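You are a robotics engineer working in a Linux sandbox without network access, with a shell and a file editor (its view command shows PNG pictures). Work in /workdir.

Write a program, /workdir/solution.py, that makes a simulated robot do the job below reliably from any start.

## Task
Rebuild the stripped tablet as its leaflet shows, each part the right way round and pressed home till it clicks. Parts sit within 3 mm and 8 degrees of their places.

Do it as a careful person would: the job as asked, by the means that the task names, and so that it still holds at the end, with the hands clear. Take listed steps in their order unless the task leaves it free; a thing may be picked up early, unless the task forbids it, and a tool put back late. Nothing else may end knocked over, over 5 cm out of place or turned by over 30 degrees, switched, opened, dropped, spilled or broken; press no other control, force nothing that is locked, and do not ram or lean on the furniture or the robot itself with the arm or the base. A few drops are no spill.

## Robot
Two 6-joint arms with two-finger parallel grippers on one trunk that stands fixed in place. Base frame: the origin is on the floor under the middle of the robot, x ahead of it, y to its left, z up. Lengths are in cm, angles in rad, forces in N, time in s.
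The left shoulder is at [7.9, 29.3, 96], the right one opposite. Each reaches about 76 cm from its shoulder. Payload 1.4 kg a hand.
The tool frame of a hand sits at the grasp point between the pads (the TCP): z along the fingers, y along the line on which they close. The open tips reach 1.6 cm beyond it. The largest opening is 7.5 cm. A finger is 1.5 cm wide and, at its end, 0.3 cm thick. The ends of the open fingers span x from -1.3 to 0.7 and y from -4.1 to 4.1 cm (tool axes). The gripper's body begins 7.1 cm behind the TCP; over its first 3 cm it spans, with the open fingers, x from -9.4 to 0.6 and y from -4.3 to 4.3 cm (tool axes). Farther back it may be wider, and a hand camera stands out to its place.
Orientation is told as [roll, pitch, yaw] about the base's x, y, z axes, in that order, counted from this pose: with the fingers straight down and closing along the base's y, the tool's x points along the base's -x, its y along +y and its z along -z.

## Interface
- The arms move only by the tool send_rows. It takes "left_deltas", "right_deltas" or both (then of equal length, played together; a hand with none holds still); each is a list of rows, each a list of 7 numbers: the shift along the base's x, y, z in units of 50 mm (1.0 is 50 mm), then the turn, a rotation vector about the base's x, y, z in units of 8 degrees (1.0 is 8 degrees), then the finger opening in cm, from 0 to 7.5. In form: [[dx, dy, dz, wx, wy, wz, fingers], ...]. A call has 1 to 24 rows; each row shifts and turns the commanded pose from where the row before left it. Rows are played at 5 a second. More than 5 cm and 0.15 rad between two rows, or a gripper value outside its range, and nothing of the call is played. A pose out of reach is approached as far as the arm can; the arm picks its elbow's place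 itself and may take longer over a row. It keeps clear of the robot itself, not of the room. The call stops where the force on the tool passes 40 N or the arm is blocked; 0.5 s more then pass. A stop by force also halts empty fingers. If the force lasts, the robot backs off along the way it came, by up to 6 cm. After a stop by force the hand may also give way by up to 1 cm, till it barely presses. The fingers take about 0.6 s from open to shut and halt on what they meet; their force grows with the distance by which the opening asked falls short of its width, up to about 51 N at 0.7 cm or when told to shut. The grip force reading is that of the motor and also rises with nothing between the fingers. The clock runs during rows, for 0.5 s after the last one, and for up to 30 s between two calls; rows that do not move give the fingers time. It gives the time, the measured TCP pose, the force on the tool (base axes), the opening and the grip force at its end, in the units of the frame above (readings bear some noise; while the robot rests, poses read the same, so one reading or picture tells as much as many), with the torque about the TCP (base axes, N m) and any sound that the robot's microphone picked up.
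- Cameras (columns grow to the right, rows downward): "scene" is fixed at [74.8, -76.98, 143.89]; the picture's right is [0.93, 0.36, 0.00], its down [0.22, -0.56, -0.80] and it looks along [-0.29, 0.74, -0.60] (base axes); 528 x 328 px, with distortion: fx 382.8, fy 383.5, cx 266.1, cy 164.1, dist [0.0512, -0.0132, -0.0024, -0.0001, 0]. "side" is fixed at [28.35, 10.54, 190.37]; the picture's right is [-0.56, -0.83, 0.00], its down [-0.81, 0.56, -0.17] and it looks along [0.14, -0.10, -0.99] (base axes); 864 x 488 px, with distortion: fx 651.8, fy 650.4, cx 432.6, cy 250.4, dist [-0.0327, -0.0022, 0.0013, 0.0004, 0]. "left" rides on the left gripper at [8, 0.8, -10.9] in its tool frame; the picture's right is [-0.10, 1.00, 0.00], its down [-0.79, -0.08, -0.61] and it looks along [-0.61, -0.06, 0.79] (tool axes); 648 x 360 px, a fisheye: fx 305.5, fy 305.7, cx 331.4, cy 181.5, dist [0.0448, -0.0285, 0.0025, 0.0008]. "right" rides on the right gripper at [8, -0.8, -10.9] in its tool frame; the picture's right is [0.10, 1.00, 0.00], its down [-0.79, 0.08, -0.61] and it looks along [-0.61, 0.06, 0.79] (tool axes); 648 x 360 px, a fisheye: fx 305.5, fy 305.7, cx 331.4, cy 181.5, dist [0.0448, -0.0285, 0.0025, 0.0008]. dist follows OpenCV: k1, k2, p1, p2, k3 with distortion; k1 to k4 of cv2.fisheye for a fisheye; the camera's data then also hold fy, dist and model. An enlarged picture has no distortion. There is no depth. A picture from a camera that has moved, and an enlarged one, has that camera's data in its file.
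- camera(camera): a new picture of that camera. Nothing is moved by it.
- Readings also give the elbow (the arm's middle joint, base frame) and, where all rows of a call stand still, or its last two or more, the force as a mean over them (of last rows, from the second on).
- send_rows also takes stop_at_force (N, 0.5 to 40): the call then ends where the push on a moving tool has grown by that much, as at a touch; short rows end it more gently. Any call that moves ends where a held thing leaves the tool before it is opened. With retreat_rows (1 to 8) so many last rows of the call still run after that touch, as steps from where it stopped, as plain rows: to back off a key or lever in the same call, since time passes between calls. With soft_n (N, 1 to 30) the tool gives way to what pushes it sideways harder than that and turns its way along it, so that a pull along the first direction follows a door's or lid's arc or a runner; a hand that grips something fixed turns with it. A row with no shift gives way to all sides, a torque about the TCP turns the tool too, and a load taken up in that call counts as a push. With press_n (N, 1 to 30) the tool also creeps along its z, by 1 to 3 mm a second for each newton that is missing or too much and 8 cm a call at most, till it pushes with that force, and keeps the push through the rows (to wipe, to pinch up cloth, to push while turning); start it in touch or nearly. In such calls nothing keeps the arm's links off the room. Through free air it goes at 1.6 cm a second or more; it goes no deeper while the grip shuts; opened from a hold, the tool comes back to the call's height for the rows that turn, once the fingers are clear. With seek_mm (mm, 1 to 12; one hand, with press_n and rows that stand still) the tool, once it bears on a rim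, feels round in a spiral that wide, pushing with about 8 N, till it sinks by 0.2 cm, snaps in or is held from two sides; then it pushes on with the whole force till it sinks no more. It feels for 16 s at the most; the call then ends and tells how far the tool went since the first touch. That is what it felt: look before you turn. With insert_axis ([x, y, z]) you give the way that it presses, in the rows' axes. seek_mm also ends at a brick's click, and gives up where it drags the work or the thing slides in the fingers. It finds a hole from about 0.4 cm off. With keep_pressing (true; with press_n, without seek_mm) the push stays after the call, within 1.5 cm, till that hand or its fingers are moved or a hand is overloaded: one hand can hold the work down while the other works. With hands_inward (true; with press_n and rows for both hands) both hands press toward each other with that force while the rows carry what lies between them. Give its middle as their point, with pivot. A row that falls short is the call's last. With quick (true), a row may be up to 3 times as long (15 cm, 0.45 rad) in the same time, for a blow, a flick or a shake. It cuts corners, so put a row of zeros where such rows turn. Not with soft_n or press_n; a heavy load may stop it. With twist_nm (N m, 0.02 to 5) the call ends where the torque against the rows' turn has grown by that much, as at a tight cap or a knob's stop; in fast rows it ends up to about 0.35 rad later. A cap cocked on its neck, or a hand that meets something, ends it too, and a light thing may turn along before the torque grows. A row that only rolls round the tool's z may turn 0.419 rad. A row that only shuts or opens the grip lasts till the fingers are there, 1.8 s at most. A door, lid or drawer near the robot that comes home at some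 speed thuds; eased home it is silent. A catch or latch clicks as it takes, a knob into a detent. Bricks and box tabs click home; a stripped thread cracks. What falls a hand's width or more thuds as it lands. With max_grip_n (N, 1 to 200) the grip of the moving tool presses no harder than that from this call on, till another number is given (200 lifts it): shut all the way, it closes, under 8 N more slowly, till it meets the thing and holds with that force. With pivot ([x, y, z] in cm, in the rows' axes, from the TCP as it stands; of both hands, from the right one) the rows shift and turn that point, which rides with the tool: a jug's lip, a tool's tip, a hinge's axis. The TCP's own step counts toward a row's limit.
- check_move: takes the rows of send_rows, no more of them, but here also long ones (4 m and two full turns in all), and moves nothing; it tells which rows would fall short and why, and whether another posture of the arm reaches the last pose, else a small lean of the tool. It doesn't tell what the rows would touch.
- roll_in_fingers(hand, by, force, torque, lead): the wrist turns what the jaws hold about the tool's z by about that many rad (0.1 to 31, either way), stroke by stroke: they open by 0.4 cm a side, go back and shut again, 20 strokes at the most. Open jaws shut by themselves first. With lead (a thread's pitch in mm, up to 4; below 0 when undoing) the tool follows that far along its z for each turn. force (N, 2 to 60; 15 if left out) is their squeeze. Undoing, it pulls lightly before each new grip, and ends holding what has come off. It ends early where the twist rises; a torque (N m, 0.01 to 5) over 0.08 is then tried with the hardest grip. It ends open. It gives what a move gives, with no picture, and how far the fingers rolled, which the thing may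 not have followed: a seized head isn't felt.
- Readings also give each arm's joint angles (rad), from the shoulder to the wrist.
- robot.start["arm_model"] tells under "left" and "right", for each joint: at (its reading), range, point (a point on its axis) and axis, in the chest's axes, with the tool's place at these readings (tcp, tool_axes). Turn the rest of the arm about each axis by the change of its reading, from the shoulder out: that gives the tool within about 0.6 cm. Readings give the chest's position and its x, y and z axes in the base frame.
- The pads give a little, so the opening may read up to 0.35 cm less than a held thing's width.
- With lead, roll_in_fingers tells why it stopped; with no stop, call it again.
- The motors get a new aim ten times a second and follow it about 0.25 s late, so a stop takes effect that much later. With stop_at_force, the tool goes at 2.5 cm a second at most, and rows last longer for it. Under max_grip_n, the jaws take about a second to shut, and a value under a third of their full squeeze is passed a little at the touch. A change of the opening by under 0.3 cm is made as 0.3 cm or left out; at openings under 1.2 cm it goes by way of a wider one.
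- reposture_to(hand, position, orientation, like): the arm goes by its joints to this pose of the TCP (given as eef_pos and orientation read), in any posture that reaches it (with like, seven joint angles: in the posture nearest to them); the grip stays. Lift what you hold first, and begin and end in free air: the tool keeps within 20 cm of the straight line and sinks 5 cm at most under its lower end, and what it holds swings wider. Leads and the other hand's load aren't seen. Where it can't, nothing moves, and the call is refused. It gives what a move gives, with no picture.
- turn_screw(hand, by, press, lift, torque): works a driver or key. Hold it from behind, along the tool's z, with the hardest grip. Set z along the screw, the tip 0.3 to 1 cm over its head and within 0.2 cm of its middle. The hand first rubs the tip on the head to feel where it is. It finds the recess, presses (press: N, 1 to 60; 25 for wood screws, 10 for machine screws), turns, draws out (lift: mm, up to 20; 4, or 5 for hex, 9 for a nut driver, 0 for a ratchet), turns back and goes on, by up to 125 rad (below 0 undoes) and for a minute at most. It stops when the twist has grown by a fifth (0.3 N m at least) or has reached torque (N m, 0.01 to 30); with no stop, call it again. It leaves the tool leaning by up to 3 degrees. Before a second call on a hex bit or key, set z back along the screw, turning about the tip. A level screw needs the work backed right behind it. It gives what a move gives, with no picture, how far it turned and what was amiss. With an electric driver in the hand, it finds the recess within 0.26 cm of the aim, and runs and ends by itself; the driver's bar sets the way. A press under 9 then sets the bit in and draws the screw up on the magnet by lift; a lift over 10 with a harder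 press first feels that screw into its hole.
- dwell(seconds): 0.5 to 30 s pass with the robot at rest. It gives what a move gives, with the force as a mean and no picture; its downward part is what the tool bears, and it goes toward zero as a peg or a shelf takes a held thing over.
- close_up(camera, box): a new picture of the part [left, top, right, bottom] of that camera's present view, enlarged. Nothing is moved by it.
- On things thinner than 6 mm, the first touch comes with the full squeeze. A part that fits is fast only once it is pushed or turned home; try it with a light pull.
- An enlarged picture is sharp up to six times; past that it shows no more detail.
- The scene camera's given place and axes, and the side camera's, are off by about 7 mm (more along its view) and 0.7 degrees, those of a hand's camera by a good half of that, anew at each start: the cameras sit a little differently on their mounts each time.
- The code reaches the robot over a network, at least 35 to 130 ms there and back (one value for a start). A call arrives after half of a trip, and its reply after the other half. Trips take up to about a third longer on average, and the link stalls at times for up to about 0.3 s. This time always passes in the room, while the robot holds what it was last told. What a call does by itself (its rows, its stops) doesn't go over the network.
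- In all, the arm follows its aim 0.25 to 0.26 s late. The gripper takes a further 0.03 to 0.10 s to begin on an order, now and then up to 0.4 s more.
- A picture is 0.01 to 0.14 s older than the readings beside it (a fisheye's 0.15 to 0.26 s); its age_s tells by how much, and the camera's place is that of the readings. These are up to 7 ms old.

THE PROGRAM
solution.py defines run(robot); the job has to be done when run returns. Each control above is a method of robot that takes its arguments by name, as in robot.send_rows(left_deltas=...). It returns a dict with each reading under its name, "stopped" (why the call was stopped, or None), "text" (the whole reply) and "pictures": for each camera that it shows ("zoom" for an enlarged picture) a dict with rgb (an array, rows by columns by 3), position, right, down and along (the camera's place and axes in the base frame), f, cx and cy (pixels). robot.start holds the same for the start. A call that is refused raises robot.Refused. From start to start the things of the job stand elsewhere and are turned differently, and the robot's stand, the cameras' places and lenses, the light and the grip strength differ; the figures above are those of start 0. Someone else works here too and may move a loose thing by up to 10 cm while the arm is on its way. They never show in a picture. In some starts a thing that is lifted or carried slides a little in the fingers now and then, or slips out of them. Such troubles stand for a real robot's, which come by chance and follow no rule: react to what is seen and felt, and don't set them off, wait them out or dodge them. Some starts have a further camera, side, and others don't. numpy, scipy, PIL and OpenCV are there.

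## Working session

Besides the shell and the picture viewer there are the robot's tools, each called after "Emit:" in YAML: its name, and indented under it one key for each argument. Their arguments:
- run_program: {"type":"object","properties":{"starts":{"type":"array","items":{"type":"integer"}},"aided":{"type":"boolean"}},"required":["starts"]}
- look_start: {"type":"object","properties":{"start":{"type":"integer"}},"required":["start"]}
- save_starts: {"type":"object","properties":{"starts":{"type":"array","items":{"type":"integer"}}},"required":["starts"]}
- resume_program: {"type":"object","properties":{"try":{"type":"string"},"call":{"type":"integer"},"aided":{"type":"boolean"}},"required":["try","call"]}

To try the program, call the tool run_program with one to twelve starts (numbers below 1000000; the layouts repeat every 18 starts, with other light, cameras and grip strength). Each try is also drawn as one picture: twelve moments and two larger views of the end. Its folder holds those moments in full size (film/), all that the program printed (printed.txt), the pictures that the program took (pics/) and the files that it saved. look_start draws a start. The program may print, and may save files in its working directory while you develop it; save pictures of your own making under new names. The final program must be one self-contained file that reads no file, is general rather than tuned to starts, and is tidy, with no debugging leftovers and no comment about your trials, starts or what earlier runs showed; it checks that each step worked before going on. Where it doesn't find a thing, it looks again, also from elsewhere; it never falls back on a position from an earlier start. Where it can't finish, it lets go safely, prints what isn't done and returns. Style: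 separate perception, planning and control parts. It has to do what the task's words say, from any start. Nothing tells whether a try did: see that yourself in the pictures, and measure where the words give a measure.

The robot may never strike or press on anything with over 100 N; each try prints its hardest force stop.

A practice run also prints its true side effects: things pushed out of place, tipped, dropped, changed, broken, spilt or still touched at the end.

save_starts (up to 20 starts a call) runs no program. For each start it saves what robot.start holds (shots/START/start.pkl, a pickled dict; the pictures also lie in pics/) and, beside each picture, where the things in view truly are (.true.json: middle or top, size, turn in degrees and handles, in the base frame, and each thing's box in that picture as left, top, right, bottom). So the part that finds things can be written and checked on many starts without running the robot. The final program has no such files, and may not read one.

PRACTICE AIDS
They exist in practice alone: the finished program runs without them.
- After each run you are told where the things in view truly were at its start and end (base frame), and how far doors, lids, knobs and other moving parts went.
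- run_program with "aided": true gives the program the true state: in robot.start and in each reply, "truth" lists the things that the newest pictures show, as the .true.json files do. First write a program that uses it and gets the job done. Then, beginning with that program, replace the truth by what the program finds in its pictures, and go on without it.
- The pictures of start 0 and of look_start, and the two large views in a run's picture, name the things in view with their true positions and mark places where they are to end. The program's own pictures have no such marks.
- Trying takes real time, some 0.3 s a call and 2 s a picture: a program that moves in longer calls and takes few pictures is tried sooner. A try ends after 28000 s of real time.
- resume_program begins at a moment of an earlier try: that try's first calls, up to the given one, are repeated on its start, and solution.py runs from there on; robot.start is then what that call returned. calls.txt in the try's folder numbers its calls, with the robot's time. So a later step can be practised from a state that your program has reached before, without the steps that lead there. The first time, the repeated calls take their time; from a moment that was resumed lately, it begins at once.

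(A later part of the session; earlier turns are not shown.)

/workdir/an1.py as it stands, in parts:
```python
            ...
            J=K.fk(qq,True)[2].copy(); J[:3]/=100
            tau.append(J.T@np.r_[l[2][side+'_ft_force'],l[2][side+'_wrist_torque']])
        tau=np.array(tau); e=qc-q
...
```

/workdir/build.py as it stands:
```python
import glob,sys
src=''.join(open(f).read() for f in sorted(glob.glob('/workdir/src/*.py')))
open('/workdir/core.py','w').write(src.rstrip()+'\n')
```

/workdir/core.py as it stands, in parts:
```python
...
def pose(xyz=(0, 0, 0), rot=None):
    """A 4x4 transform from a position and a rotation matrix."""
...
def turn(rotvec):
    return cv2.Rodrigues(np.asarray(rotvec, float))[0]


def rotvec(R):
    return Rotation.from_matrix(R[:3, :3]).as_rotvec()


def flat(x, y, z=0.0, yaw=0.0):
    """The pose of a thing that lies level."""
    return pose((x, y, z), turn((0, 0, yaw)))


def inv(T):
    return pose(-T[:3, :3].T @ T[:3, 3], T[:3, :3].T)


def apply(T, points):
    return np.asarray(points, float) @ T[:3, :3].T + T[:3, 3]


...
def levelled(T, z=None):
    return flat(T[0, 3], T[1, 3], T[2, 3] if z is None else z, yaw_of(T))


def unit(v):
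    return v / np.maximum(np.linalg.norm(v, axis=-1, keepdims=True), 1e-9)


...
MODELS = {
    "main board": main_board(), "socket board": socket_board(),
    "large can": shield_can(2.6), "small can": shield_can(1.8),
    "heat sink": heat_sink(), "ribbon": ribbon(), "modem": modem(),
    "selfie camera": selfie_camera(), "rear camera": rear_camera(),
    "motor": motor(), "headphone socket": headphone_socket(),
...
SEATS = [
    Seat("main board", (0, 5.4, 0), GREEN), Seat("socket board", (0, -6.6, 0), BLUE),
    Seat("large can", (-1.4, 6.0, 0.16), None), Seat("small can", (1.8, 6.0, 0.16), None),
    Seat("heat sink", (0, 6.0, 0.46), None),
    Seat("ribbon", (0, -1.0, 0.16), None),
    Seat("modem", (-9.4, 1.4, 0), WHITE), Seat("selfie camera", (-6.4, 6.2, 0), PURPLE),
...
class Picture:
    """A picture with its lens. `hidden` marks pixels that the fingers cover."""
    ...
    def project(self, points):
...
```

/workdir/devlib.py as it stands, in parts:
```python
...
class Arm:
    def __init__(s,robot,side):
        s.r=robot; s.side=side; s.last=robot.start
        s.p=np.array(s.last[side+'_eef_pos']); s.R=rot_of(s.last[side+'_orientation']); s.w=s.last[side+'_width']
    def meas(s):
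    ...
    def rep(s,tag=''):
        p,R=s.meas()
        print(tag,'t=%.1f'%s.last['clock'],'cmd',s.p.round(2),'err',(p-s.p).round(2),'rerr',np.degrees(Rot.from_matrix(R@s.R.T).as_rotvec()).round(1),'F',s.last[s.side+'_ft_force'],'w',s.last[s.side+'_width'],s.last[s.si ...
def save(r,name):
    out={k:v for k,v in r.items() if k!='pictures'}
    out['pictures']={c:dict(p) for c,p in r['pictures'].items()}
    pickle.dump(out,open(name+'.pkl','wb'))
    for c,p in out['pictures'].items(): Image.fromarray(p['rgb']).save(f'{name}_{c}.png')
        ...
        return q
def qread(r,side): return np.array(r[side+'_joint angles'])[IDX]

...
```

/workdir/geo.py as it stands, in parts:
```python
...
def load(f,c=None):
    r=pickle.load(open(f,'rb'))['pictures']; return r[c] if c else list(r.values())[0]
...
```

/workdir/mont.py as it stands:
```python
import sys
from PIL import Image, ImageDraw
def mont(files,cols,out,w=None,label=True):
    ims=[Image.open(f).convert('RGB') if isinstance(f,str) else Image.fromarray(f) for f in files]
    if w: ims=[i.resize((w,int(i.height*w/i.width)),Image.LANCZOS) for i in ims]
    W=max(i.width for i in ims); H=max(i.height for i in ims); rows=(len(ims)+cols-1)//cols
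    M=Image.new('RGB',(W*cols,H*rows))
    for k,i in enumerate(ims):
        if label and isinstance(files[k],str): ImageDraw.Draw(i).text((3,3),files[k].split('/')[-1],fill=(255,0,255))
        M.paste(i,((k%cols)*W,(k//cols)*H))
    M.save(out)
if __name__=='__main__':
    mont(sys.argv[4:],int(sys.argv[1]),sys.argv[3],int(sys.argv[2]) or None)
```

```bash
cd /workdir && cat > src/30_kinematics.py <<'E'


# ============================================================================
# Planning
# ============================================================================

JOINTS = [0, 1, 3, 4, 5, 6]     # the six real joints among the seven readings
DOWN = np.diag([-1.0, 1.0, -1.0])   # the tool's axes with the fingers straight down


class Chain:
    """One arm: a turning base, three joints in its plane, and two at the wrist."""

    def __init__(self, start, side):
        model = start["arm_model"][side]
        chest = pose(start["chest position"], np.array(start["chest axes"]).T)
        self.limits = np.array(model["range"])[JOINTS]
        self.points = apply(chest, np.array(model["point"])[JOINTS])
        self.axes = unit(np.array(model["axis"])[JOINTS] @ chest[:3, :3].T)
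        self.tool = chest @ pose(model["tcp"], Rotation.from_matrix(np.array(model["tool_axes"]).T).as_matrix())
        self.tool, self.points, self.axes = self.frames(-np.array(model["at"])[JOINTS])
        self.wrist = np.array([self.points[5, 0], self.points[4, 1], self.points[4, 2]])

    def frames(self, q):
        """The tool's pose and every joint's point and axis at the angles q."""
        T, points, axes = np.eye(4), [], []
        for point, axis, angle in zip(self.points, self.axes, q):
            points.append(apply(T, point))
            axes.append(T[:3, :3] @ axis)
            R = turn(axis * angle)
            T = T @ pose(point - R @ point, R)
        return T @ self.tool, np.array(points), np.array(axes)

    def forward(self, q):
        return self.frames(q)[0]

    def jacobian(self, q):
        """Shift of the TCP and turn of the tool (base axes) per radian of each joint."""
        T, points, axes = self.frames(q)
        return np.vstack([np.cross(axes, T[:3, 3] - points).T, axes.T])

    def inverse(self, T):
        """Joint angles for a tool pose, and the room left to the nearest limit:
        cm of stretch, or tenths of a radian at a joint. Below zero it is out of reach."""
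        base, shoulder, elbow, forearm = self.points[:4]
        wrist = apply(T @ inv(self.tool), self.wrist)
        azimuth = np.arctan2(wrist[1] - base[1], wrist[0] - base[0])
        plane = turn((0, 0, -azimuth))
        z = plane @ T[:3, 2]
        lean = np.arctan2(z[0], z[2]) % (2 * np.pi)
        span = (plane @ (wrist - base) + base - shoulder
                - (self.wrist[2] - forearm[2]) * np.array([np.sin(lean), 0, np.cos(lean)]))[[0, 2]]
        upper, lower = (elbow - shoulder)[[0, 2]], (forearm - elbow)[[0, 2]]
        a, b, c = (np.linalg.norm(v) for v in (upper, lower, span))
        bend = np.arccos(np.clip((c * c - a * a - b * b) / (2 * a * b), -1, 1))
        q = np.zeros(6)
        q[0] = azimuth * self.axes[0, 2]
        q[1] = np.arctan2(*span) - np.arctan2(b * np.sin(bend), a + b * np.cos(bend))
        q[2] = bend - np.arctan2(*lower)
        q[3] = lean - q[1] - q[2]
        q[4] = np.arccos(np.clip(z[1] * self.tool[1, 2], -1, 1))
        R = turn((0, 0, azimuth)) @ turn((0, lean, 0)) @ turn(self.axes[4] * q[4])
        q[5] = rotvec(R.T @ T[:3, :3] @ self.tool[:3, :3].T) @ self.axes[5]
        margins = np.minimum(q - self.limits[:, 0], self.limits[:, 1] - q)
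        return q, min(a + b - c, 10 * margins.min())

    def solve(self, T):
        """Joint angles that match a pose within reach exactly."""
        q = self.inverse(T)[0]
        for _ in range(2):
            now = self.forward(q)
            error = np.r_[T[:3, 3] - now[:3, 3], rotvec(T[:3, :3] @ now[:3, :3].T)]
            q = q + np.clip(np.linalg.lstsq(self.jacobian(q), error, rcond=1e-5)[0], -0.01, 0.01)
        return q
E
python build.py; cat > t4.py <<'E'
from vt import *
import json
st=pickle.load(open('shots/0/start.pkl','rb'))
C={s:Chain(st,s) for s in ('left','right')}
if __name__=='__main__':
  for s,c in C.items():
    for k in range(3):
        q=np.random.uniform([-1,0,.5,0,1,-2],[1,1,2,1,2,2]); print(np.abs(c.inverse(c.forward(q))[0]-q).max(),np.abs(c.solve(c.forward(q))-q).max())
L=pickle.load(open('layouts.pkl','rb'))
NAMES={'tablet main board':'main board','tablet socket board':'socket board','large shield can':'large can','small shield can':'small can','copper heat sink':'heat sink','tablet ribbon':'ribbon','vibration motor':'motor','tablet speaker':'speaker','tablet battery':'battery'}
def truth(s):
    import glob
    out={}
    for f in glob.glob(f'shots/{s}/pics/*.true.json'):
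        for t in json.load(open(f))['things']: out[(NAMES.get(t['name'],t['name']),tuple(t['centre']))]=flat(*t['centre'][:2],t['foot_top_z'][0],np.radians(t['yaw']))
    return [(k[0],T) for k,T in out.items()]
def tool(P,k,beta,rho):
    return P@pose((0,0,1.6),turn((0,0,k*np.pi/2))@turn((np.radians(rho),0,0))@turn((0,-np.radians(beta),0))@DOWN)@np.eye(4)
def best(kind,poses,side):
    w,h=MODELS[kind].size[:2]
    if kind=='cover': w,h=2.5,9
    opts=[]
    for rho in (0,5,-5,10,-10,15,-15,20,-20,25,-25,30,-30):
      for beta in (0,10,-10,20,-20,30,35,40):
        for k in range(4):
            if (h if k%2==0 else w)>6.5: continue
            if all(C[side].inverse(tool(P,k,beta,rho))[1]>.7 for P in poses): opts.append((abs(rho)*3+abs(beta),k,beta,rho))
      if opts and abs(rho)*3>min(opts)[0]: break
    return min(opts) if opts else None
if __name__=='__main__':
  for s in range(18):
    S=levelled(L[s]['shell'],74.55); T=truth(s)+[('cover',levelled(L[s]['cover'],76))]; row=[]
    for seat in SEATS:
        P=[P for k,P in T if k==seat.kind]
        if not P: continue
        P=P[0]; G=S@flat(*seat.at)
        o=[(best(seat.kind,[P,G],side),side) for side in C]; o=[x for x in o if x[0]]
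        f=lambda o:'%s%d/%d'%(min(o)[1][0],min(o)[0][2],min(o)[0][3]) if o else 'NONE'
        txt=f(o)
        if not o or min(o)[0][0]>=30:
            a,b=[[(x,side) for side in C for x in [best(seat.kind,[Q],side)] if x] for Q in (P,G)]
            txt+='[%s>%s]'%(f(a),f(b))
        row.append(seat.kind[:2]+seat.kind.split()[-1][:1]+':'+txt)
    print(s,S[:2,3].round(0),' '.join(row),flush=True)
E
time python t4.py
```

```text
0.000253442546748639 1.8207657603852567e-14
0.0003651052462168014 1.9984014443252818e-15
0.00033266205094539814 6.661338147750939e-15
0.0003048161981262787 5.10702591327572e-15
0.0006688072528459044 1.3911094498553211e-13
0.00047029665492170913 9.992007221626409e-15
0 [53. 12.] mab:l-10/-25[r20/0>l0/-5] sob:r30/0[r0/0>l0/0] lac:l-10/-5 smc:l30/0[r0/0>l20/0] hes:l40/-5[r0/0>l0/-5] rir:r40/5[r20/0>l10/0] mom:l40/25[r0/0>l0/0] sec:l0/-5 rec:l0/0 mom:r30/0[r0/0>l-10/0] hes:l20/0 ana:l30/0[l0/0>l30/0] ana:l-20/0 sps:l0/0 sps:l0/0 bab:NONE[r-10/-10>l0/0] bab:NONE[r-10/-10>l10/0] coc:NONE[l30/0>l10/0]
1 [38.  8.] mab:l20/0 sob:r0/0 lac:l0/0 smc:l10/0 hes:r20/0 rir:r0/0 mom:r30/0[r0/0>l0/0] sec:l0/0 rec:l0/0 mom:r0/0 hes:l0/0 ana:l0/0 ana:l0/0 sps:l0/0 sps:l0/0 bab:l0/0 bab:l0/0 coc:l0/0
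2 [57.  0.] mab:r-20/20[r0/0>r-20/20] sob:r20/0 lac:r-10/25[r0/0>l40/-5] smc:r40/5[r0/0>r40/5] hes:r40/10[r0/0>l40/-10] rir:r35/0[r35/0>l30/0] mom:r40/15[r0/0>l20/0] sec:l35/0[l0/0>l35/0] rec:l30/0[l0/0>l30/0] mom:r-10/0 hes:l40/-15[l0/0>r-10/0] ana:r40/-25[l0/0>r35/0] ana:l40/-25[l0/0>r30/0] sps:l0/0 sps:l40/0[l0/0>r0/0] bab:r35/0[r0/0>l30/0] bab:r30/0[r0/0>r30/0] coc:NONE[NONE>l30/0]
3 [49. -2.] mab:r-20/0 sob:r0/0 lac:r-20/0 smc:r-10/0 hes:r-10/0 rir:r10/0 mom:r30/0[r0/0>l0/0] sec:l-10/0 rec:l0/0 mom:r0/0 hes:l40/0[l0/0>r0/0] ana:r30/0[l0/0>r0/0] ana:r30/0[l0/0>r0/0] sps:l0/0 sps:l20/0 bab:r20/0 bab:r0/0 coc:l20/0
4 [53.  8.] mab:l35/5[r0/0>l-10/-5] sob:r20/0 lac:l30/0[r0/0>l-10/-5] smc:l40/0[r0/0>l30/0] hes:l40/10[r0/0>l30/0] rir:r35/0[r10/0>l10/0] mom:r40/25[r0/0>l0/0] sec:l0/-5 rec:l0/-5 mom:r20/0 hes:l30/0[l0/0>r-10/0] ana:l35/0[l0/0>l35/0] ana:l35/0[l0/0>r30/0] sps:l0/0 sps:l20/0 bab:l30/30[l-10/-30>l10/0] bab:l35/30[l-10/-30>l20/0] coc:NONE[l-10/20>l10/0]
5 [43. -1.] mab:r10/0 sob:r0/0 lac:r10/0 smc:r10/0 hes:r10/0 rir:r10/0 mom:r20/0 sec:l0/0 rec:l0/0 mom:r0/0 hes:l30/0[l0/0>r0/0] ana:r20/0 ana:r20/0 sps:l0/0 sps:l10/0 bab:r0/0 bab:r0/0 coc:l10/0
6 [49.  3.] mab:r40/0[r0/0>l-10/0] sob:r0/0 lac:l30/0[r0/0>l-10/0] smc:r30/0[r0/0>l-20/0] hes:r30/0[r0/0>l-10/0] rir:r20/0 mom:r40/0[r0/0>l0/0] sec:l0/0 rec:l0/0 mom:r0/0 hes:l30/0[l0/0>r0/0] ana:r30/0[l0/0>r-10/0] ana:l30/0[l0/0>r0/0] sps:l0/0 sps:l10/0 bab:l0/0 bab:l10/0 coc:l30/0[l-10/0>l10/0]
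7 [43. 15.] mab:l20/0 sob:r20/0 lac:l0/0 smc:l0/0 hes:l20/0 rir:r35/0[r20/0>l0/0] mom:l35/0[r0/0>l0/0] sec:l0/0 rec:l0/0 mom:r10/0 hes:l0/0 ana:l0/0 ana:l0/0 sps:l0/0 sps:l0/0 bab:l-10/10[l-10/10>l0/0] bab:l-10/10[l-10/10>l0/0] coc:NONE[l20/0>l0/0]
8 [43.  4.] mab:r20/0 sob:r0/0 lac:r20/0 smc:r20/0 hes:r20/0 rir:r0/0 mom:r30/0[r0/0>l0/0] sec:l0/0 rec:l0/0 mom:r0/0 hes:l10/0 ana:l20/0 ana:l20/0 sps:l0/0 sps:l0/0 bab:l0/0 bab:l0/0 coc:l10/0
9 [39.  3.] mab:r10/0 sob:r0/0 lac:r10/0 smc:r0/0 hes:r10/0 rir:r0/0 mom:r20/0 sec:l0/0 rec:l0/0 mom:r0/0 hes:l10/0 ana:l10/0 ana:l10/0 sps:l0/0 sps:l0/0 bab:l0/0 bab:l0/0 coc:l10/0
10 [39.  8.] mab:r20/0 sob:r0/0 lac:l10/0 smc:l20/0 hes:r20/0 rir:r0/0 mom:r35/0[r0/0>l0/0] sec:l0/0 rec:l0/0 mom:r0/0 hes:l0/0 ana:l0/0 ana:l0/0 sps:l0/0 sps:l0/0 bab:l20/0 bab:l20/0 coc:l0/0
11 [57.  3.] mab:r-20/25[r0/0>l-20/-15] sob:r20/0 lac:l40/-10[r0/0>l40/0] smc:r40/10[r0/0>l40/0] hes:r40/15[r0/0>l40/0] rir:r35/0[r30/0>l30/0] mom:r40/25[r0/0>l0/-5] sec:l30/0[l0/0>l30/0] rec:l30/0[l0/0>l30/0] mom:r-10/0 hes:l40/-5[l0/0>r0/5] ana:l40/-20[l0/0>r40/0] ana:l40/-15[l0/0>r30/0] sps:l0/0 sps:l30/0[l0/0>r0/0] bab:NONE[NONE>l20/0] bab:NONE[NONE>l30/0] coc:l40/0[l40/0>l30/0]
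12 [48. 13.] mab:l30/0[r0/0>l0/0] sob:r20/0 lac:l20/0 smc:l30/0[r0/0>l0/0] hes:r40/10[r0/0>l0/0] rir:r35/0[r20/0>l0/0] mom:r35/30[r0/0>l0/0] sec:l0/0 rec:l0/0 mom:r20/0 hes:l10/0 ana:l-10/0 ana:l-10/0 sps:l0/0 sps:l0/0 bab:r40/5[r0/0>l0/0] bab:r30/0[r0/0>l0/0] coc:l30/0[l30/0>l0/0]
13 [53.  4.] mab:r-20/30[r0/0>l-20/-5] sob:r20/0 lac:r40/10[r0/0>l30/0] smc:r40/0[r0/0>l35/0] hes:r40/5[r0/0>l30/0] rir:r30/0[r30/0>l20/0] mom:r40/15[r0/0>l0/0] sec:l-10/-5 rec:l0/-5 mom:r20/0 hes:l35/0[l0/0>r0/0] ana:l40/-5[l0/0>r35/0] ana:l40/0[l0/0>r-20/0] sps:l0/0 sps:l20/0 bab:NONE[r0/0>l10/0] bab:r20/0 coc:NONE[l30/0>l20/0]
14 [36. 17.] mab:l10/0 sob:r10/0 lac:l0/0 smc:l0/0 hes:l20/0 rir:r30/0[r10/0>l0/0] mom:l35/0[r0/0>l0/0] sec:l0/0 rec:l0/0 mom:r0/0 hes:l0/0 ana:l0/0 ana:l0/0 sps:l0/0 sps:l0/0 bab:l10/0 bab:l10/0 coc:l0/0
15 [54. 18.] mab:l30/5[r0/0>l0/-5] sob:l40/10[r0/0>l0/0] lac:l20/0 smc:l20/0 hes:l40/0[r0/0>l0/-5] rir:r40/25[r30/0>l0/0] mom:l40/10[r0/0>l0/0] sec:l0/-5 rec:l0/-5 mom:r40/0[r0/0>l0/0] hes:l0/0 ana:l30/0[l0/0>l30/0] ana:l0/-5 sps:l0/0 sps:l0/0 bab:NONE[r40/0>l0/0] bab:NONE[r40/0>l10/0] coc:l0/-25[l0/-25>l10/0]
16 [40. 14.] mab:l10/0 sob:r10/0 lac:l0/0 smc:l0/0 hes:l20/0 rir:r20/0 mom:l30/0[r0/0>l0/0] sec:l0/0 rec:l0/0 mom:r0/0 hes:l0/0 ana:l0/0 ana:l0/0 sps:l0/0 sps:l0/0 bab:NONE[r0/0>l0/0] bab:r-10/20[r0/0>l0/0] coc:l0/0
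17 [52. -0.] mab:r-20/5[r0/0>r-20/5] sob:r0/0 lac:r35/0[r0/0>l30/0] smc:r30/0[r0/0>r30/0] hes:r35/0[r0/0>l35/0] rir:r20/0 mom:r40/0[r0/0>l0/0] sec:l-10/-5 rec:l0/-5 mom:r0/0 hes:l40/0[l0/0>r0/0] ana:r30/-5[l0/0>r-10/5] ana:r35/0[l0/0>r0/0] sps:l0/0 sps:l30/0[l0/0>r0/0] bab:NONE[r0/0>l10/0] bab:NONE[r0/0>r10/0] coc:NONE[l20/0>l20/0]
real	0m41.201s
user	0m41.022s
sys	0m0.071s
```

```bash
cd /workdir && cat > xlib.py <<'E'
from core import *
import pickle,time
np.set_printoptions(precision=4,suppress=True,linewidth=160)
def read_pose(r,side): return pose(r[side+'_eef_pos'],Rotation.from_euler('xyz',r[side+'_orientation']).as_matrix()@DOWN)
def tl(x,y,z,yaw=0,beta=0): return pose((x,y,z),turn((0,0,np.radians(yaw)))@turn((0,-np.radians(beta),0))@DOWN)
class X:
    def __init__(s,robot,side):
        s.r,s.side=robot,side; s.c=Chain(robot.start,side); s.take(robot.start); s.T=s.M.copy(); s.aim=s.q.copy(); s.w=7.5; s.log=[]
    def take(s,r):
        s.last=r; s.M=read_pose(r,s.side); s.q=s.c.solve(s.M); s.F=np.r_[r[s.side+'_ft_force'],r[s.side+'_wrist_torque']]
    def repost(s,T):
        r=s.r.reposture_to(hand=s.side,position=list(T[:3,3]),orientation=list(Rotation.from_matrix(T[:3,:3]@DOWN).as_euler('xyz')))
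        s.take(r); s.T=T; s.aim=s.c.solve(T); return r
    def path(s,Ts,tag=None,**kw):
        rows=[]
        for T in Ts:
            d=T[:3,3]-s.T[:3,3]; w=rotvec(T[:3,:3]@s.T[:3,:3].T); n=int(max(1,np.ceil(np.linalg.norm(d)/4.5),np.ceil(np.linalg.norm(w)/.14)))
            rows+=[[*map(float,d/5/n),*map(float,np.degrees(w)/8/n),s.w]]*n; s.T=T
        q0=s.q
        for i in range(0,len(rows),24): s.take(s.r.send_rows(**{s.side+'_deltas':rows[i:i+24]},**kw))
        s.aim=s.c.solve(s.T); s.log.append(dict(tag=tag,q0=q0,q=s.q,aim=s.aim,F=s.F,t=s.last['clock'],stop=s.last['stopped'],qj=np.array(s.last[s.side+'_joint angles'])[JOINTS]))
    def joints(s,qs,tag=None,**kw): s.path([s.c.forward(q) for q in qs],tag,**kw)
E
cat > solution.py <<'E'
import sys; sys.path.insert(0,'/workdir')
from xlib import *
PLAY=np.array([.009,.028,.015,.02,.019,.013])
def run(robot):
    rng=np.random.default_rng(0); A=X(robot,'right')
    for k,T in enumerate([tl(40,-25,84),tl(55,-8,84,0,35)]):
        r=A.repost(T); print(r['text']); print(A.aim-A.q)
        q0=A.aim.copy()
        for i in range(70):
            d=np.exp(rng.uniform(np.log(.001),np.log(.04),6))*np.where(rng.random(6)<.5+(q0-A.q)*8,1,-1)
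            s=np.sign(d); a=A.q+s*PLAY
            mode=i%2
            if mode==0: A.joints([a+d,a+d],(k,'step',d))
            else: A.joints([a-s*PLAY*.2]+[a+d*t for t in (.25,.5,.75,1,1)],(k,'ramp',d))
        for i in range(50):
            d=rng.uniform(0,.02,6)*np.where(rng.random(6)<.5+(q0-A.q)*8,1,-1); s=np.sign(d); b=A.q.copy()
            A.joints([b,b+s*PLAY+d,b],(k,'pulse',d))
    pickle.dump(A.log,open('log.pkl','wb'))
E
```

```text
(no output)
```

Emit:
run_program:
  starts: [10,21]

```text
start 10: the program ran to its end; ended at 320 s after 242 calls; force stops 0; side effects: none; picture: runs/007_start10/film.png
truly, at the start (base frame, cm): tablet main board middle [34.0, -19.3, 75.6], turned -82.0 degrees; tablet socket board middle [35.4, -29.0, 75.7], turned -82.0 degrees; large shield can middle [27.1, -16.8, 75.5], turned -82.0 degrees; small shield can middle [27.8, -22.0, 75.5], turned -82.0 degrees; copper heat sink middle [28.8, -28.6, 75.5], turned -82.0 degrees; tablet ribbon middle [46.3, -32.1, 75.6], turned -82.0 degrees; rear camera middle [23.2, 46.9, 75.8], turned -89.0 degrees; selfie camera middle [23.3, 42.7, 75.7], turned -89.0 degrees; modem middle [29.8, -35.4, 75.6], turned -82.0 degrees; headphone socket middle [23.3, 38.3, 75.7], turned -89.0 degrees; vibration motor middle [36.3, -34.8, 75.6], turned -82.0 degrees; antenna middle [23.4, 33.1, 75.7], turned -89.0 degrees; antenna middle [29.1, 34.8, 75.7], turned -89.0 degrees; tablet speaker middle [29.0, 45.2, 75.8], turned -89.0 degrees; tablet speaker middle [29.1, 40.2, 75.8], turned -89.0 degrees; tablet battery middle [54.2, 4.8, 74.5], turned -64.0 degrees
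truly, at the end (base frame, cm): tablet main board middle [34.0, -19.3, 75.6], turned -82.0 degrees; tablet socket board middle [35.4, -29.0, 75.7], turned -82.0 degrees; large shield can middle [27.1, -16.8, 75.5], turned -82.0 degrees; small shield can middle [27.8, -22.0, 75.5], turned -82.0 degrees; copper heat sink middle [28.8, -28.6, 75.5], turned -82.0 degrees; tablet ribbon middle [46.3, -32.1, 75.6], turned -82.0 degrees; rear camera middle [23.2, 46.9, 75.8], turned -89.0 degrees; selfie camera middle [23.3, 42.7, 75.7], turned -89.0 degrees; modem middle [29.8, -35.4, 75.6], turned -82.0 degrees; headphone socket middle [23.3, 38.3, 75.7], turned -89.0 degrees; vibration motor middle [36.3, -34.8, 75.6], turned -82.0 degrees; antenna middle [23.4, 33.1, 75.7], turned -89.0 degrees; antenna middle [29.1, 34.8, 75.7], turned -89.0 degrees; tablet speaker middle [29.0, 45.2, 75.8], turned -89.0 degrees; tablet speaker middle [29.1, 40.2, 75.8], turned -89.0 degrees; tablet battery middle [54.2, 4.8, 74.5], turned -64.0 degrees
clock: 1.0
left_eef_pos: [29.65, 40.02, 94.96]
left_orientation: [0.009, 0.033, 0.016]
left_ft_force: [0.3, 0.3, -0.4]
left_wrist_torque: [0.02, 0.0, 0.02]
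left_width: 7.5
left_grip_force: 0.1
left_joint angles: [-0.335, 0.131, 0.0, 1.813, 1.225, 1.59, -0.319]
left_elbow: [11.21, 31.81, 122.23]
right_eef_pos: [38.47, -25.22, 84.02]
right_orientation: [0.007, 0.054, 0.012]
right_ft_force: [-1.0, -0.6, -0.1]
right_wrist_torque: [0.01, 0.03, 0.05]
right_width: 7.5
right_grip_force: 0.1
right_joint angles: [0.124, 0.543, 0.0, 1.71, 0.941, 1.557, 0.112]
right_elbow: [21.51, -28.09, 118.61]
chest position: [-0.01, -0.01, 96.01]
chest axes: [[1.0, 0.0, 0.0], [0.0, 1.0, 0.0], [0.0, 0.0, 1.0]]
[ 0.0049  0.0055 -0.0198 -0.0386  0.013   0.0171]
clock: 159.6
left_eef_pos: [29.64, 40.03, 94.95]
left_orientation: [0.009, 0.033, 0.016]
left_ft_force: [0.3, 0.9, -0.4]
left_wrist_torque: [-0.02, -0.01, 0.01]
left_width: 7.5
left_grip_force: 0.1
left_joint angles: [-0.335, 0.131, 0.0, 1.813, 1.225, 1.59, -0.319]
left_elbow: [11.21, 31.81, 122.23]
right_eef_pos: [53.38, -7.04, 84.59]
right_orientation: [0.011, -0.571, 0.065]
right_ft_force: [-2.4, 0.0, 0.3]
right_wrist_torque: [-0.07, 0.07, 0.02]
right_width: 7.5
right_grip_force: 0.0
right_joint angles: [0.49, 0.752, 0.0, 1.379, 0.476, 1.785, 0.363]
right_elbow: [23.71, -20.6, 115.3]
chest position: [-0.01, 0.0, 96.01]
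chest axes: [[1.0, 0.0001, 0.0], [-0.0001, 1.0, -0.0001], [0.0, 0.0001, 1.0]]
[-0.0171  0.0316 -0.0179 -0.0376  0.0498  0.0339]

start 21: the program ran to its end; ended at 325 s after 242 calls; force stops 0; side effects: none; picture: runs/007_start21/film.png
truly, at the start (base frame, cm): tablet main board middle [41.5, -26.3, 75.6], turned -87.0 degrees; tablet socket board middle [42.1, -36.1, 75.7], turned -87.0 degrees; large shield can middle [34.8, -23.3, 75.5], turned -87.0 degrees; small shield can middle [35.1, -28.5, 75.5], turned -87.0 degrees; copper heat sink middle [35.5, -35.2, 75.5], turned -87.0 degrees; tablet ribbon middle [52.7, -40.2, 75.6], turned -87.0 degrees; rear camera middle [36.6, 33.0, 75.8], turned -91.0 degrees; selfie camera middle [36.5, 28.7, 75.7], turned -91.0 degrees; modem middle [36.0, -42.1, 75.6], turned -87.0 degrees; headphone socket middle [36.4, 24.4, 75.7], turned -91.0 degrees; vibration motor middle [42.5, -42.0, 75.6], turned -87.0 degrees; antenna middle [36.3, 19.2, 75.7], turned -91.0 degrees; antenna middle [42.1, 20.6, 75.7], turned -91.0 degrees; tablet speaker middle [42.3, 31.0, 75.8], turned -91.0 degrees; tablet speaker middle [42.2, 26.0, 75.8], turned -91.0 degrees; tablet battery middle [41.1, -1.8, 75.0], turned 21.0 degrees
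truly, at the end (base frame, cm): tablet main board middle [41.5, -26.3, 75.6], turned -87.0 degrees; tablet socket board middle [42.1, -36.1, 75.7], turned -87.0 degrees; large shield can middle [34.8, -23.3, 75.5], turned -87.0 degrees; small shield can middle [35.1, -28.5, 75.5], turned -87.0 degrees; copper heat sink middle [35.5, -35.2, 75.5], turned -87.0 degrees; tablet ribbon middle [52.7, -40.2, 75.6], turned -87.0 degrees; rear camera middle [36.6, 33.0, 75.8], turned -91.0 degrees; selfie camera middle [36.5, 28.7, 75.7], turned -91.0 degrees; modem middle [36.0, -42.1, 75.6], turned -87.0 degrees; headphone socket middle [36.4, 24.4, 75.7], turned -91.0 degrees; vibration motor middle [42.5, -42.0, 75.6], turned -87.0 degrees; antenna middle [36.3, 19.2, 75.7], turned -91.0 degrees; antenna middle [42.1, 20.6, 75.7], turned -91.0 degrees; tablet speaker middle [42.3, 31.0, 75.8], turned -91.0 degrees; tablet speaker middle [42.2, 26.0, 75.8], turned -91.0 degrees; tablet battery middle [41.1, -1.8, 75.0], turned 21.0 degrees
clock: 1.1
left_eef_pos: [30.6, 37.53, 94.79]
left_orientation: [0.012, 0.039, 0.01]
left_ft_force: [-0.6, -0.2, -0.6]
left_wrist_torque: [0.01, -0.04, 0.02]
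left_width: 7.51
left_grip_force: 0.0
left_joint angles: [-0.244, 0.145, 0.0, 1.805, 1.227, 1.592, -0.232]
left_elbow: [11.7, 31.38, 122.1]
right_eef_pos: [38.35, -24.78, 84.15]
right_orientation: [0.0, 0.051, 0.0]
right_ft_force: [-1.5, 0.9, 0.1]
right_wrist_torque: [0.03, 0.03, -0.02]
right_width: 7.51
right_grip_force: 0.0
right_joint angles: [0.138, 0.536, 0.0, 1.716, 0.939, 1.564, 0.138]
right_elbow: [21.3, -27.9, 118.69]
chest position: [-0.0, 0.01, 96.01]
chest axes: [[1.0, 0.0, 0.0], [0.0, 1.0, 0.0], [0.0, 0.0, 1.0]]
[-0.0085  0.0121 -0.0239 -0.0387  0.007  -0.0083]
clock: 162.3
left_eef_pos: [30.61, 37.55, 94.79]
left_orientation: [0.012, 0.039, 0.012]
left_ft_force: [0.8, -0.4, 0.6]
left_wrist_torque: [0.0, 0.0, 0.01]
left_width: 7.51
left_grip_force: 0.0
left_joint angles: [-0.244, 0.145, 0.0, 1.803, 1.227, 1.59, -0.232]
left_elbow: [11.7, 31.38, 122.1]
right_eef_pos: [53.36, -7.16, 84.61]
right_orientation: [0.011, -0.565, 0.063]
right_ft_force: [-2.7, -1.1, 1.6]
right_wrist_torque: [-0.06, 0.07, 0.03]
right_width: 7.51
right_grip_force: 0.0
right_joint angles: [0.487, 0.752, 0.0, 1.377, 0.483, 1.782, 0.363]
right_elbow: [23.7, -20.62, 115.28]
chest position: [-0.0, 0.02, 96.01]
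chest axes: [[1.0, 0.0001, 0.0], [-0.0001, 1.0, 0.0], [0.0, 0.0, 1.0]]
[-0.0145  0.0303 -0.0127 -0.0472  0.0523  0.0332]
```

```bash
cd /workdir && cat an1.py | head -30; cat > an3.py <<'E'
import pickle,numpy as np,cv2
from PIL import Image
def scat(series,xr,yr,title,W=290,H=220):
    im=np.full((H,W,3),255,np.uint8)
    fx=lambda x:int((x-xr[0])/(xr[1]-xr[0])*(W-1)); fy=lambda y:int((yr[1]-y)/(yr[1]-yr[0])*(H-1))
    for g in np.arange(-.1,.1,.01): cv2.line(im,(fx(g),0),(fx(g),H),(225,225,225) if abs(g)>1e-6 else (120,120,120)); cv2.line(im,(0,fy(g)),(W,fy(g)),(225,225,225) if abs(g)>1e-6 else (120,120,120))
    for (x,y),c in zip(series,[(255,0,0),(0,0,255),(0,160,0),(0,0,0)]):
        for a,b in zip(x,y): cv2.circle(im,(fx(a),fy(b)),2,c,-1)
    cv2.putText(im,title,(3,12),0,.4,(0,0,0)); cv2.rectangle(im,(0,0),(W-1,H-1),(0,0,0)); return im
if __name__=='__main__':
    PLAY=np.array([.009,.028,.015,.02,.019,.013])
    rows=[]
    for f in ('runs/007_start10','runs/007_start21')[:1]:
      L=pickle.load(open(f+'/log.pkl','rb'))
      for k in (0,1):
        sel=lambda m:[l for l in L if l['tag'][:2]==(k,m)]
        rows.append(np.hstack([scat([([l['tag'][2][j] for l in sel(m)],[(l['q']-l['q0']-l['tag'][2])[j] for l in sel(m)]) for m in ('step','ramp')],(-.04,.04),(-.02,.02),f'err j{j} post{k}') for j in range(6)]))
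        rows.append(np.hstack([scat([([l['tag'][2][j] for l in sel(m)],[(l['q']-l['q0'])[j] for l in sel(m)]) for m in ('pulse',)],(-.02,.02),(-.02,.02),f'pulse j{j}') for j in range(6)]))
    Image.fromarray(np.vstack(rows)).save('v/a.png')
E
python an3.py
```

```text
from devlib import *
import cv2
def plot(series,size=(400,250),title=''):
    im=np.full((size[1],size[0],3),255,np.uint8)
    allx=np.concatenate([s[0] for s in series]); ally=np.concatenate([s[1] for s in series])
    x0,x1,y0,y1=allx.min(),allx.max(),ally.min(),ally.max()
    cols=[(200,0,0),(0,140,0),(0,0,220),(200,120,0),(150,0,150),(0,150,150)]
    f=lambda x,y:(int(10+(x-x0)/(x1-x0+1e-12)*(size[0]-20)),int(size[1]-10-(y-y0)/(y1-y0+1e-12)*(size[1]-35)))
    if y0<0<y1: cv2.line(im,f(x0,0),f(x1,0),(200,200,200))
    for k,(x,y) in enumerate(series):
        pts=np.array([f(a,b) for a,b in zip(x,y)])
        cv2.polylines(im,[pts],False,cols[k%6],1,cv2.LINE_AA)
        for p in pts: cv2.circle(im,tuple(map(int,p)),1,cols[k%6],-1)
    cv2.putText(im,f'{title} y[{y0:.3g},{y1:.3g}] x[{x0:.3g},{x1:.3g}]',(5,14),0,.42,(0,0,0),1,cv2.LINE_AA)
    return im
if __name__=='__main__':
  rows=[]
  for run in ('005_start10','005_start3'):
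    st,log=pickle.load(open(f'runs/{run}/log.pkl','rb'))
    for side in ('right','left'):
        K=Kin(st,side); L=[l for l in log if l[0]==side]
        qc=np.array([l[1] for l in L]); q=np.array([qread(l[2],side) for l in L])
        qi=np.array([K.ik(np.array(l[2][side+'_eef_pos']),rot_of(l[2][side+'_orientation']),qread(l[2],side)) for l in L])
        print(run,side,'ik-q',(qi-q).mean(0).round(4),(qi-q).std(0).round(4))
        tau=[]
        for l,qq in zip(L,q):
            J=K.fk(qq,True)[2].copy(); J[:3]/=100
            tau.append(J.T@np.r_[l[2][side+'_ft_force'],l[2][side+'_wrist_torque']])
        tau=np.array(tau); e=qc-q
        for j in range(6):
```

View /workdir/v/a.png

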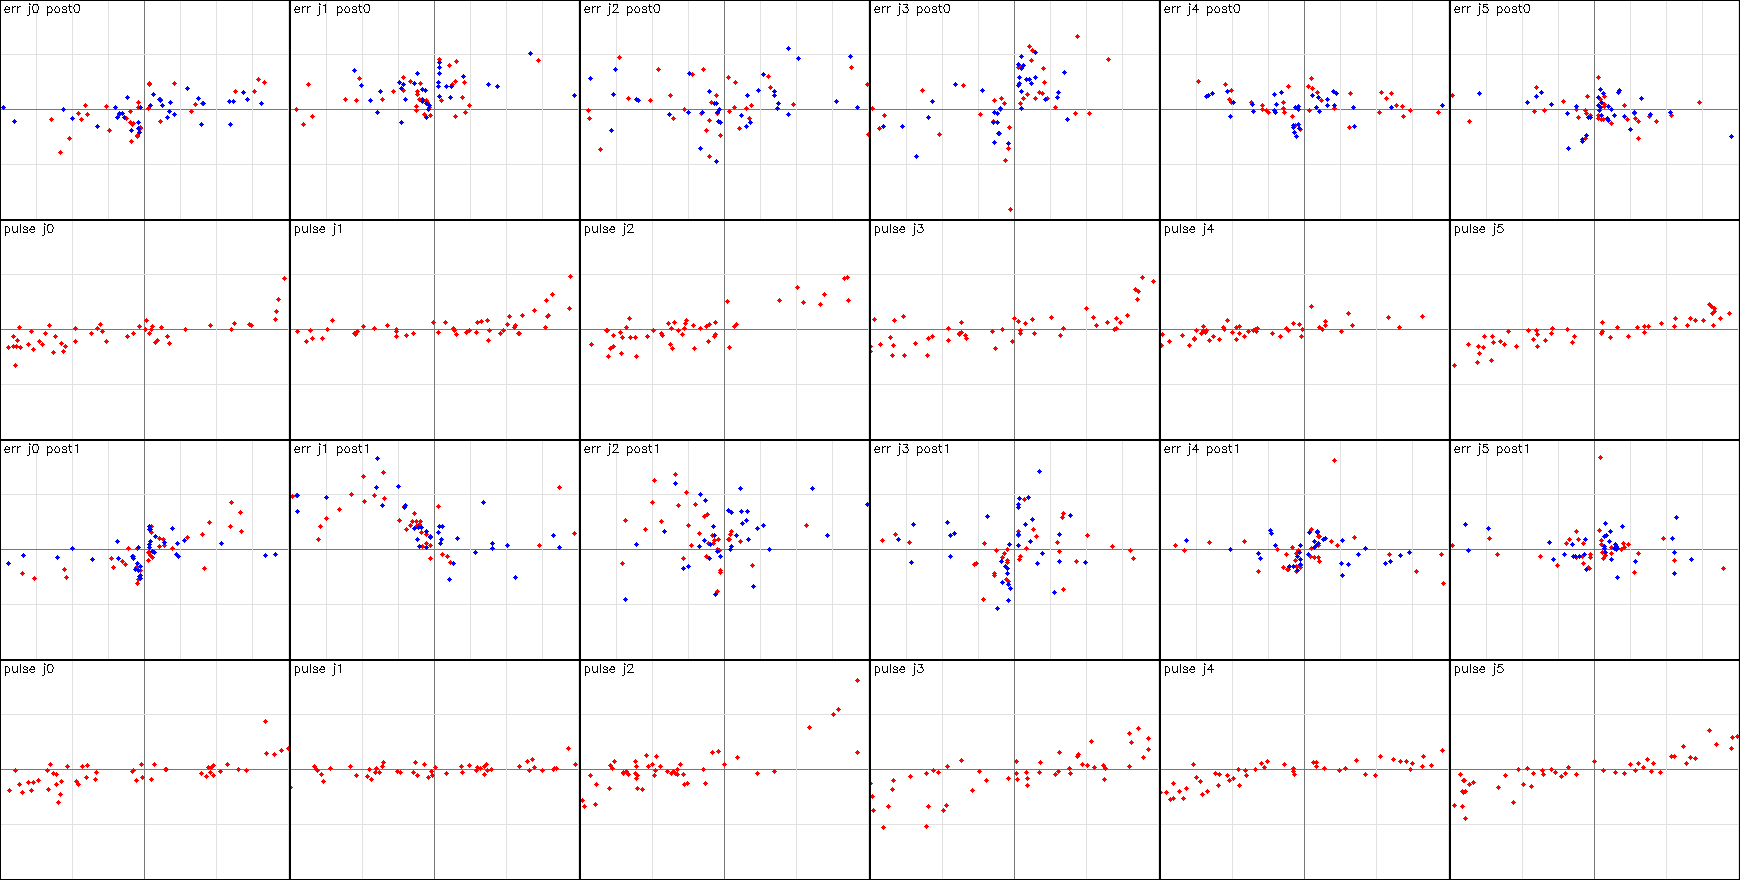

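```bash
cd /workdir
cat >> xlib.py <<'E'
def snap(robot,side,name,box=(200,10,460,200)):
    r=robot.close_up(camera=side,box=list(box)) if box else robot.camera(camera=side)
    d=dict(list(r['pictures'].values())[0]); pickle.dump({'pictures':{'z':d}},open(name+'.pkl','wb')); return Picture(d)
PLAY=np.array([.009,.028,.015,.02,.019,.013])
def go(A,T,n=2,tag=None):
    for i in range(n):
        q=A.c.solve(T); d=q-A.q; a=q+np.where(abs(d)>.003,np.sign(d)*PLAY,0); A.joints([a,a],tag)
E
cat > solution.py <<'E'
import sys; sys.path.insert(0,'/workdir')
from xlib import *
def run(robot):
    A=X(robot,'right'); B=X(robot,'left'); rec={}
    def keep(n,Z,box=(200,10,460,200)): snap(robot,Z.side,n,box); rec[n]=(Z.M,Z.last[Z.side+'_width'],Z.F)
    B.repost(tl(30,35,90)); A.repost(tl(35,-5,88))
    go(B,tl(40,12,80))
    for w in (7.5,4,1.5,0):
        B.w=w; B.path([B.T]*4); keep(f'fl_{w}',B); keep(f'flz_{w}',B,(230,90,440,300))
    B.w=7.5; go(B,tl(35,25,88)); go(B,tl(40,17,83,-90,38))
    go(A,tl(40,4,80))
    for w in (7.5,4,1.5,0):
        A.w=w; A.path([A.T]*4); keep(f'fr_{w}',A); keep(f'frz_{w}',A,(230,90,440,300))
    go(B,tl(40,13,80,-90,38))
    p=snap(robot,'left','side_raw',None); u=p.project(apply(inv(p.told),A.M[:3,3])); print(u)
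    snap(robot,'left','side_z',[int(u[0]-45),int(max(0,u[1]-45)),int(u[0]+45),int(min(360,u[1]+45))])
    go(B,tl(35,30,90))
    for k,(x,y,b) in enumerate([(37,4,0),(37,4,30)]):
        go(A,tl(x,y,80,0,b)); go(A,tl(x,y,77.5,0,b)); keep(f'pre{k}',A)
        q0=A.q.copy(); J=A.c.jacobian(q0); dq=np.linalg.solve(J,[0,0,-1,0,0,0]); base=q0+np.where(abs(dq)>.003,np.sign(dq)*PLAY,0)
        for d in list(np.arange(.5,3.1,.5))+list(np.arange(4,9,1.)):
            A.joints([base+dq*d]*3,(k,'press',d)); print(k,d,A.M[:3,3].round(2),A.F.round(2),(A.aim-A.q).round(3),A.last['stopped'])
            if d in (2.5,5): keep(f'touch{k}_{d}',A)
            if A.F[2]>28 or A.last['stopped']: break
        keep(f'hard{k}',A)
        if k==0:
            T=A.T.copy(); T[0,3]-=8; A.path([T,T]); print('drag',A.M[:3,3],A.F); snap(robot,'side','dragged',None)
        go(A,tl(x,y,81,0,b),1)
    go(A,tl(37,4,77.5)); print(A.last['text'][:0])
    A.path([A.T]*8,press_n=15); print(A.last['text']); A.path([A.T]*3); print(A.M[:3,3],A.F)
    T=A.T.copy(); T[2,3]+=6; A.path([T,T]); print(A.aim-A.q)
    A.repost(tl(42,-5,86,0,15))
    for j in range(6):
      for n in (1,2):
        for s in (1,-1):
          for a in (0,.003,.006,.009,.013,.018,.024)[:7 if n==1 else 5]:
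            for rep in range(1):
                b=A.q.copy(); c=b.copy(); c[j]+=s*(PLAY[j]+a); p0=A.M.copy()
                A.joints([b]+[c]*n+[b],('p',j,n,s,a)); J=A.c.jacobian(b)[:3,j]; A.log[-1]['dq']=J@(A.M[:3,3]-p0[:3,3])/(J@J)
    pickle.dump(A.log,open('log.pkl','wb')); pickle.dump(rec,open('rec.pkl','wb'))
E
```

```text
(no output)
```

Emit:
run_program:
  starts: [10]

```text
start 10: the program ran to its end; ended at 265 s after 230 calls; force stops 0; side effects: none; picture: runs/008_start10/film.png
truly, at the start (base frame, cm): tablet main board middle [34.0, -19.3, 75.6], turned -82.0 degrees; tablet socket board middle [35.4, -29.0, 75.7], turned -82.0 degrees; large shield can middle [27.1, -16.8, 75.5], turned -82.0 degrees; small shield can middle [27.8, -22.0, 75.5], turned -82.0 degrees; copper heat sink middle [28.8, -28.6, 75.5], turned -82.0 degrees; tablet ribbon middle [46.3, -32.1, 75.6], turned -82.0 degrees; rear camera middle [23.2, 46.9, 75.8], turned -89.0 degrees; selfie camera middle [23.3, 42.7, 75.7], turned -89.0 degrees; modem middle [29.8, -35.4, 75.6], turned -82.0 degrees; headphone socket middle [23.3, 38.3, 75.7], turned -89.0 degrees; vibration motor middle [36.3, -34.8, 75.6], turned -82.0 degrees; antenna middle [23.4, 33.1, 75.7], turned -89.0 degrees; antenna middle [29.1, 34.8, 75.7], turned -89.0 degrees; tablet speaker middle [29.0, 45.2, 75.8], turned -89.0 degrees; tablet speaker middle [29.1, 40.2, 75.8], turned -89.0 degrees; tablet battery middle [54.2, 4.8, 74.5], turned -64.0 degrees
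truly, at the end (base frame, cm): tablet main board middle [34.0, -19.3, 75.6], turned -82.0 degrees; tablet socket board middle [35.4, -29.0, 75.7], turned -82.0 degrees; large shield can middle [27.1, -16.8, 75.5], turned -82.0 degrees; small shield can middle [27.8, -22.0, 75.5], turned -82.0 degrees; copper heat sink middle [28.8, -28.6, 75.5], turned -82.0 degrees; tablet ribbon middle [46.3, -32.1, 75.6], turned -82.0 degrees; modem middle [29.8, -35.4, 75.6], turned -82.0 degrees; headphone socket middle [23.3, 38.3, 75.7], turned -89.0 degrees; vibration motor middle [36.3, -34.8, 75.6], turned -82.0 degrees; antenna middle [23.4, 33.1, 75.7], turned -89.0 degrees; antenna middle [29.1, 34.8, 75.7], turned -89.0 degrees; tablet speaker middle [29.0, 45.2, 75.8], turned -89.0 degrees; tablet speaker middle [29.1, 40.2, 75.8], turned -89.0 degrees; tablet battery middle [54.2, 4.8, 74.5], turned -64.0 degrees; tablet battery middle [51.6, -21.1, 75.2], turned 112.0 degrees; tablet back middle [49.8, 37.6, 75.8], turned -87.0 degrees
] None
0 5.0 [36.94  4.32 76.34] [ 2.2   0.   19.7  -0.07  0.08  0.02] [ 0.     0.093  0.051 -0.11   0.014  0.001] None
0 6.0 [36.92  4.33 76.29] [ 0.7  -0.7  22.6  -0.07  0.08  0.05] [ 0.001  0.108  0.06  -0.134  0.019  0.004] None
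0 7.0 [36.9   4.37 76.23] [ 0.6  -2.5  24.5  -0.07  0.07  0.01] [ 0.003  0.122  0.071 -0.158  0.025  0.005] None
0 8.0 [36.75  4.26 76.1 ] [ 1.2  -2.7  29.3  -0.09  0.1  -0.02] [ 0.003  0.143  0.065 -0.175  0.029  0.006] None
drag [35.65  4.42 75.77] [ 6.1  -8.6  31.3  -0.12 -0.02  0.1 ]
1 0.5 [36.62  3.69 76.58] [-0.7  -0.9   4.9  -0.05  0.09 -0.02] [-0.     0.031  0.006 -0.016  0.001  0.   ] None
1 1.0 [36.62  3.69 76.55] [-1.6  -0.7   8.1  -0.02  0.03 -0.03] [-0.     0.041  0.009 -0.03   0.001  0.   ] None
1 1.5 [36.61  3.69 76.53] [-2.3  -1.8  10.3  -0.05  0.06  0.  ] [-0.001  0.052  0.012 -0.044  0.001  0.   ] None
1 2.0 [36.6   3.69 76.48] [-2.9  -2.5  11.   -0.04  0.09  0.01] [-0.001  0.062  0.015 -0.057  0.001  0.   ] None
1 2.5 [36.6   3.69 76.45] [-5.3  -1.4  13.4  -0.03  0.07 -0.06] [-0.001  0.072  0.02  -0.072  0.     0.002] None
1 3.0 [36.58  3.7  76.43] [-5.7  -2.5  16.2  -0.07  0.08  0.01] [-0.002  0.083  0.021 -0.083 -0.001  0.005] None
1 4.0 [36.56  3.7  76.39] [-8.   -2.7  21.1  -0.09  0.13 -0.04] [-0.007  0.104  0.026 -0.107 -0.012  0.011] None
1 5.0 [36.52  3.74 76.33] [-9.1  -4.4  25.1  -0.11  0.14 -0.05] [-0.012  0.125  0.03  -0.13  -0.021  0.015] None
1 6.0 [36.5   3.77 76.18] [-11.2   -6.2   30.3   -0.1    0.1   -0.06] [-0.016  0.142  0.039 -0.155 -0.03   0.023] None

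clock: 78.2
left_eef_pos: [34.94, 30.07, 89.65]
left_orientation: [0.002, 0.014, -0.002]
left_ft_force: [-1.5, 0.5, 0.1]
left_mean force: [-1.03, 0.12, -0.17]
left_wrist_torque: [0.01, -0.02, -0.03]
left_width: 7.47
left_grip_force: 0.0
left_joint angles: [0.0, 0.293, 0.0, 1.826, 1.037, 1.573, -0.002]
left_elbow: [15.59, 30.01, 121.3]
right_eef_pos: [37.2, 4.5, 76.5]
right_orientation: [0.012, -0.01, 0.0]
right_ft_force: [-1.4, -3.5, 8.5]
right_mean force: [-1.28, -2.71, 3.58]
right_wrist_torque: [-0.03, 0.01, 0.0]
right_width: 0.0
right_grip_force: 42.3
right_joint angles: [0.768, 1.077, 0.0, 1.054, 0.993, 1.569, 0.768]
right_elbow: [24.1, -12.42, 108.51]
right joints allow a turn about the tool's z of: [1.222, -2.967]
chest position: [-0.02, -0.02, 96.01]
chest axes: [[1.0, 0.0, 0.0001], [0.0, 1.0, 0.0001], [-0.0001, -0.0001, 1.0]]
[37.21  4.5  76.5 ] [-1.7  -3.2   9.5  -0.05  0.07  0.  ]
[ 0.0082 -0.0812 -0.1082  0.1573 -0.0165  0.0013]
```

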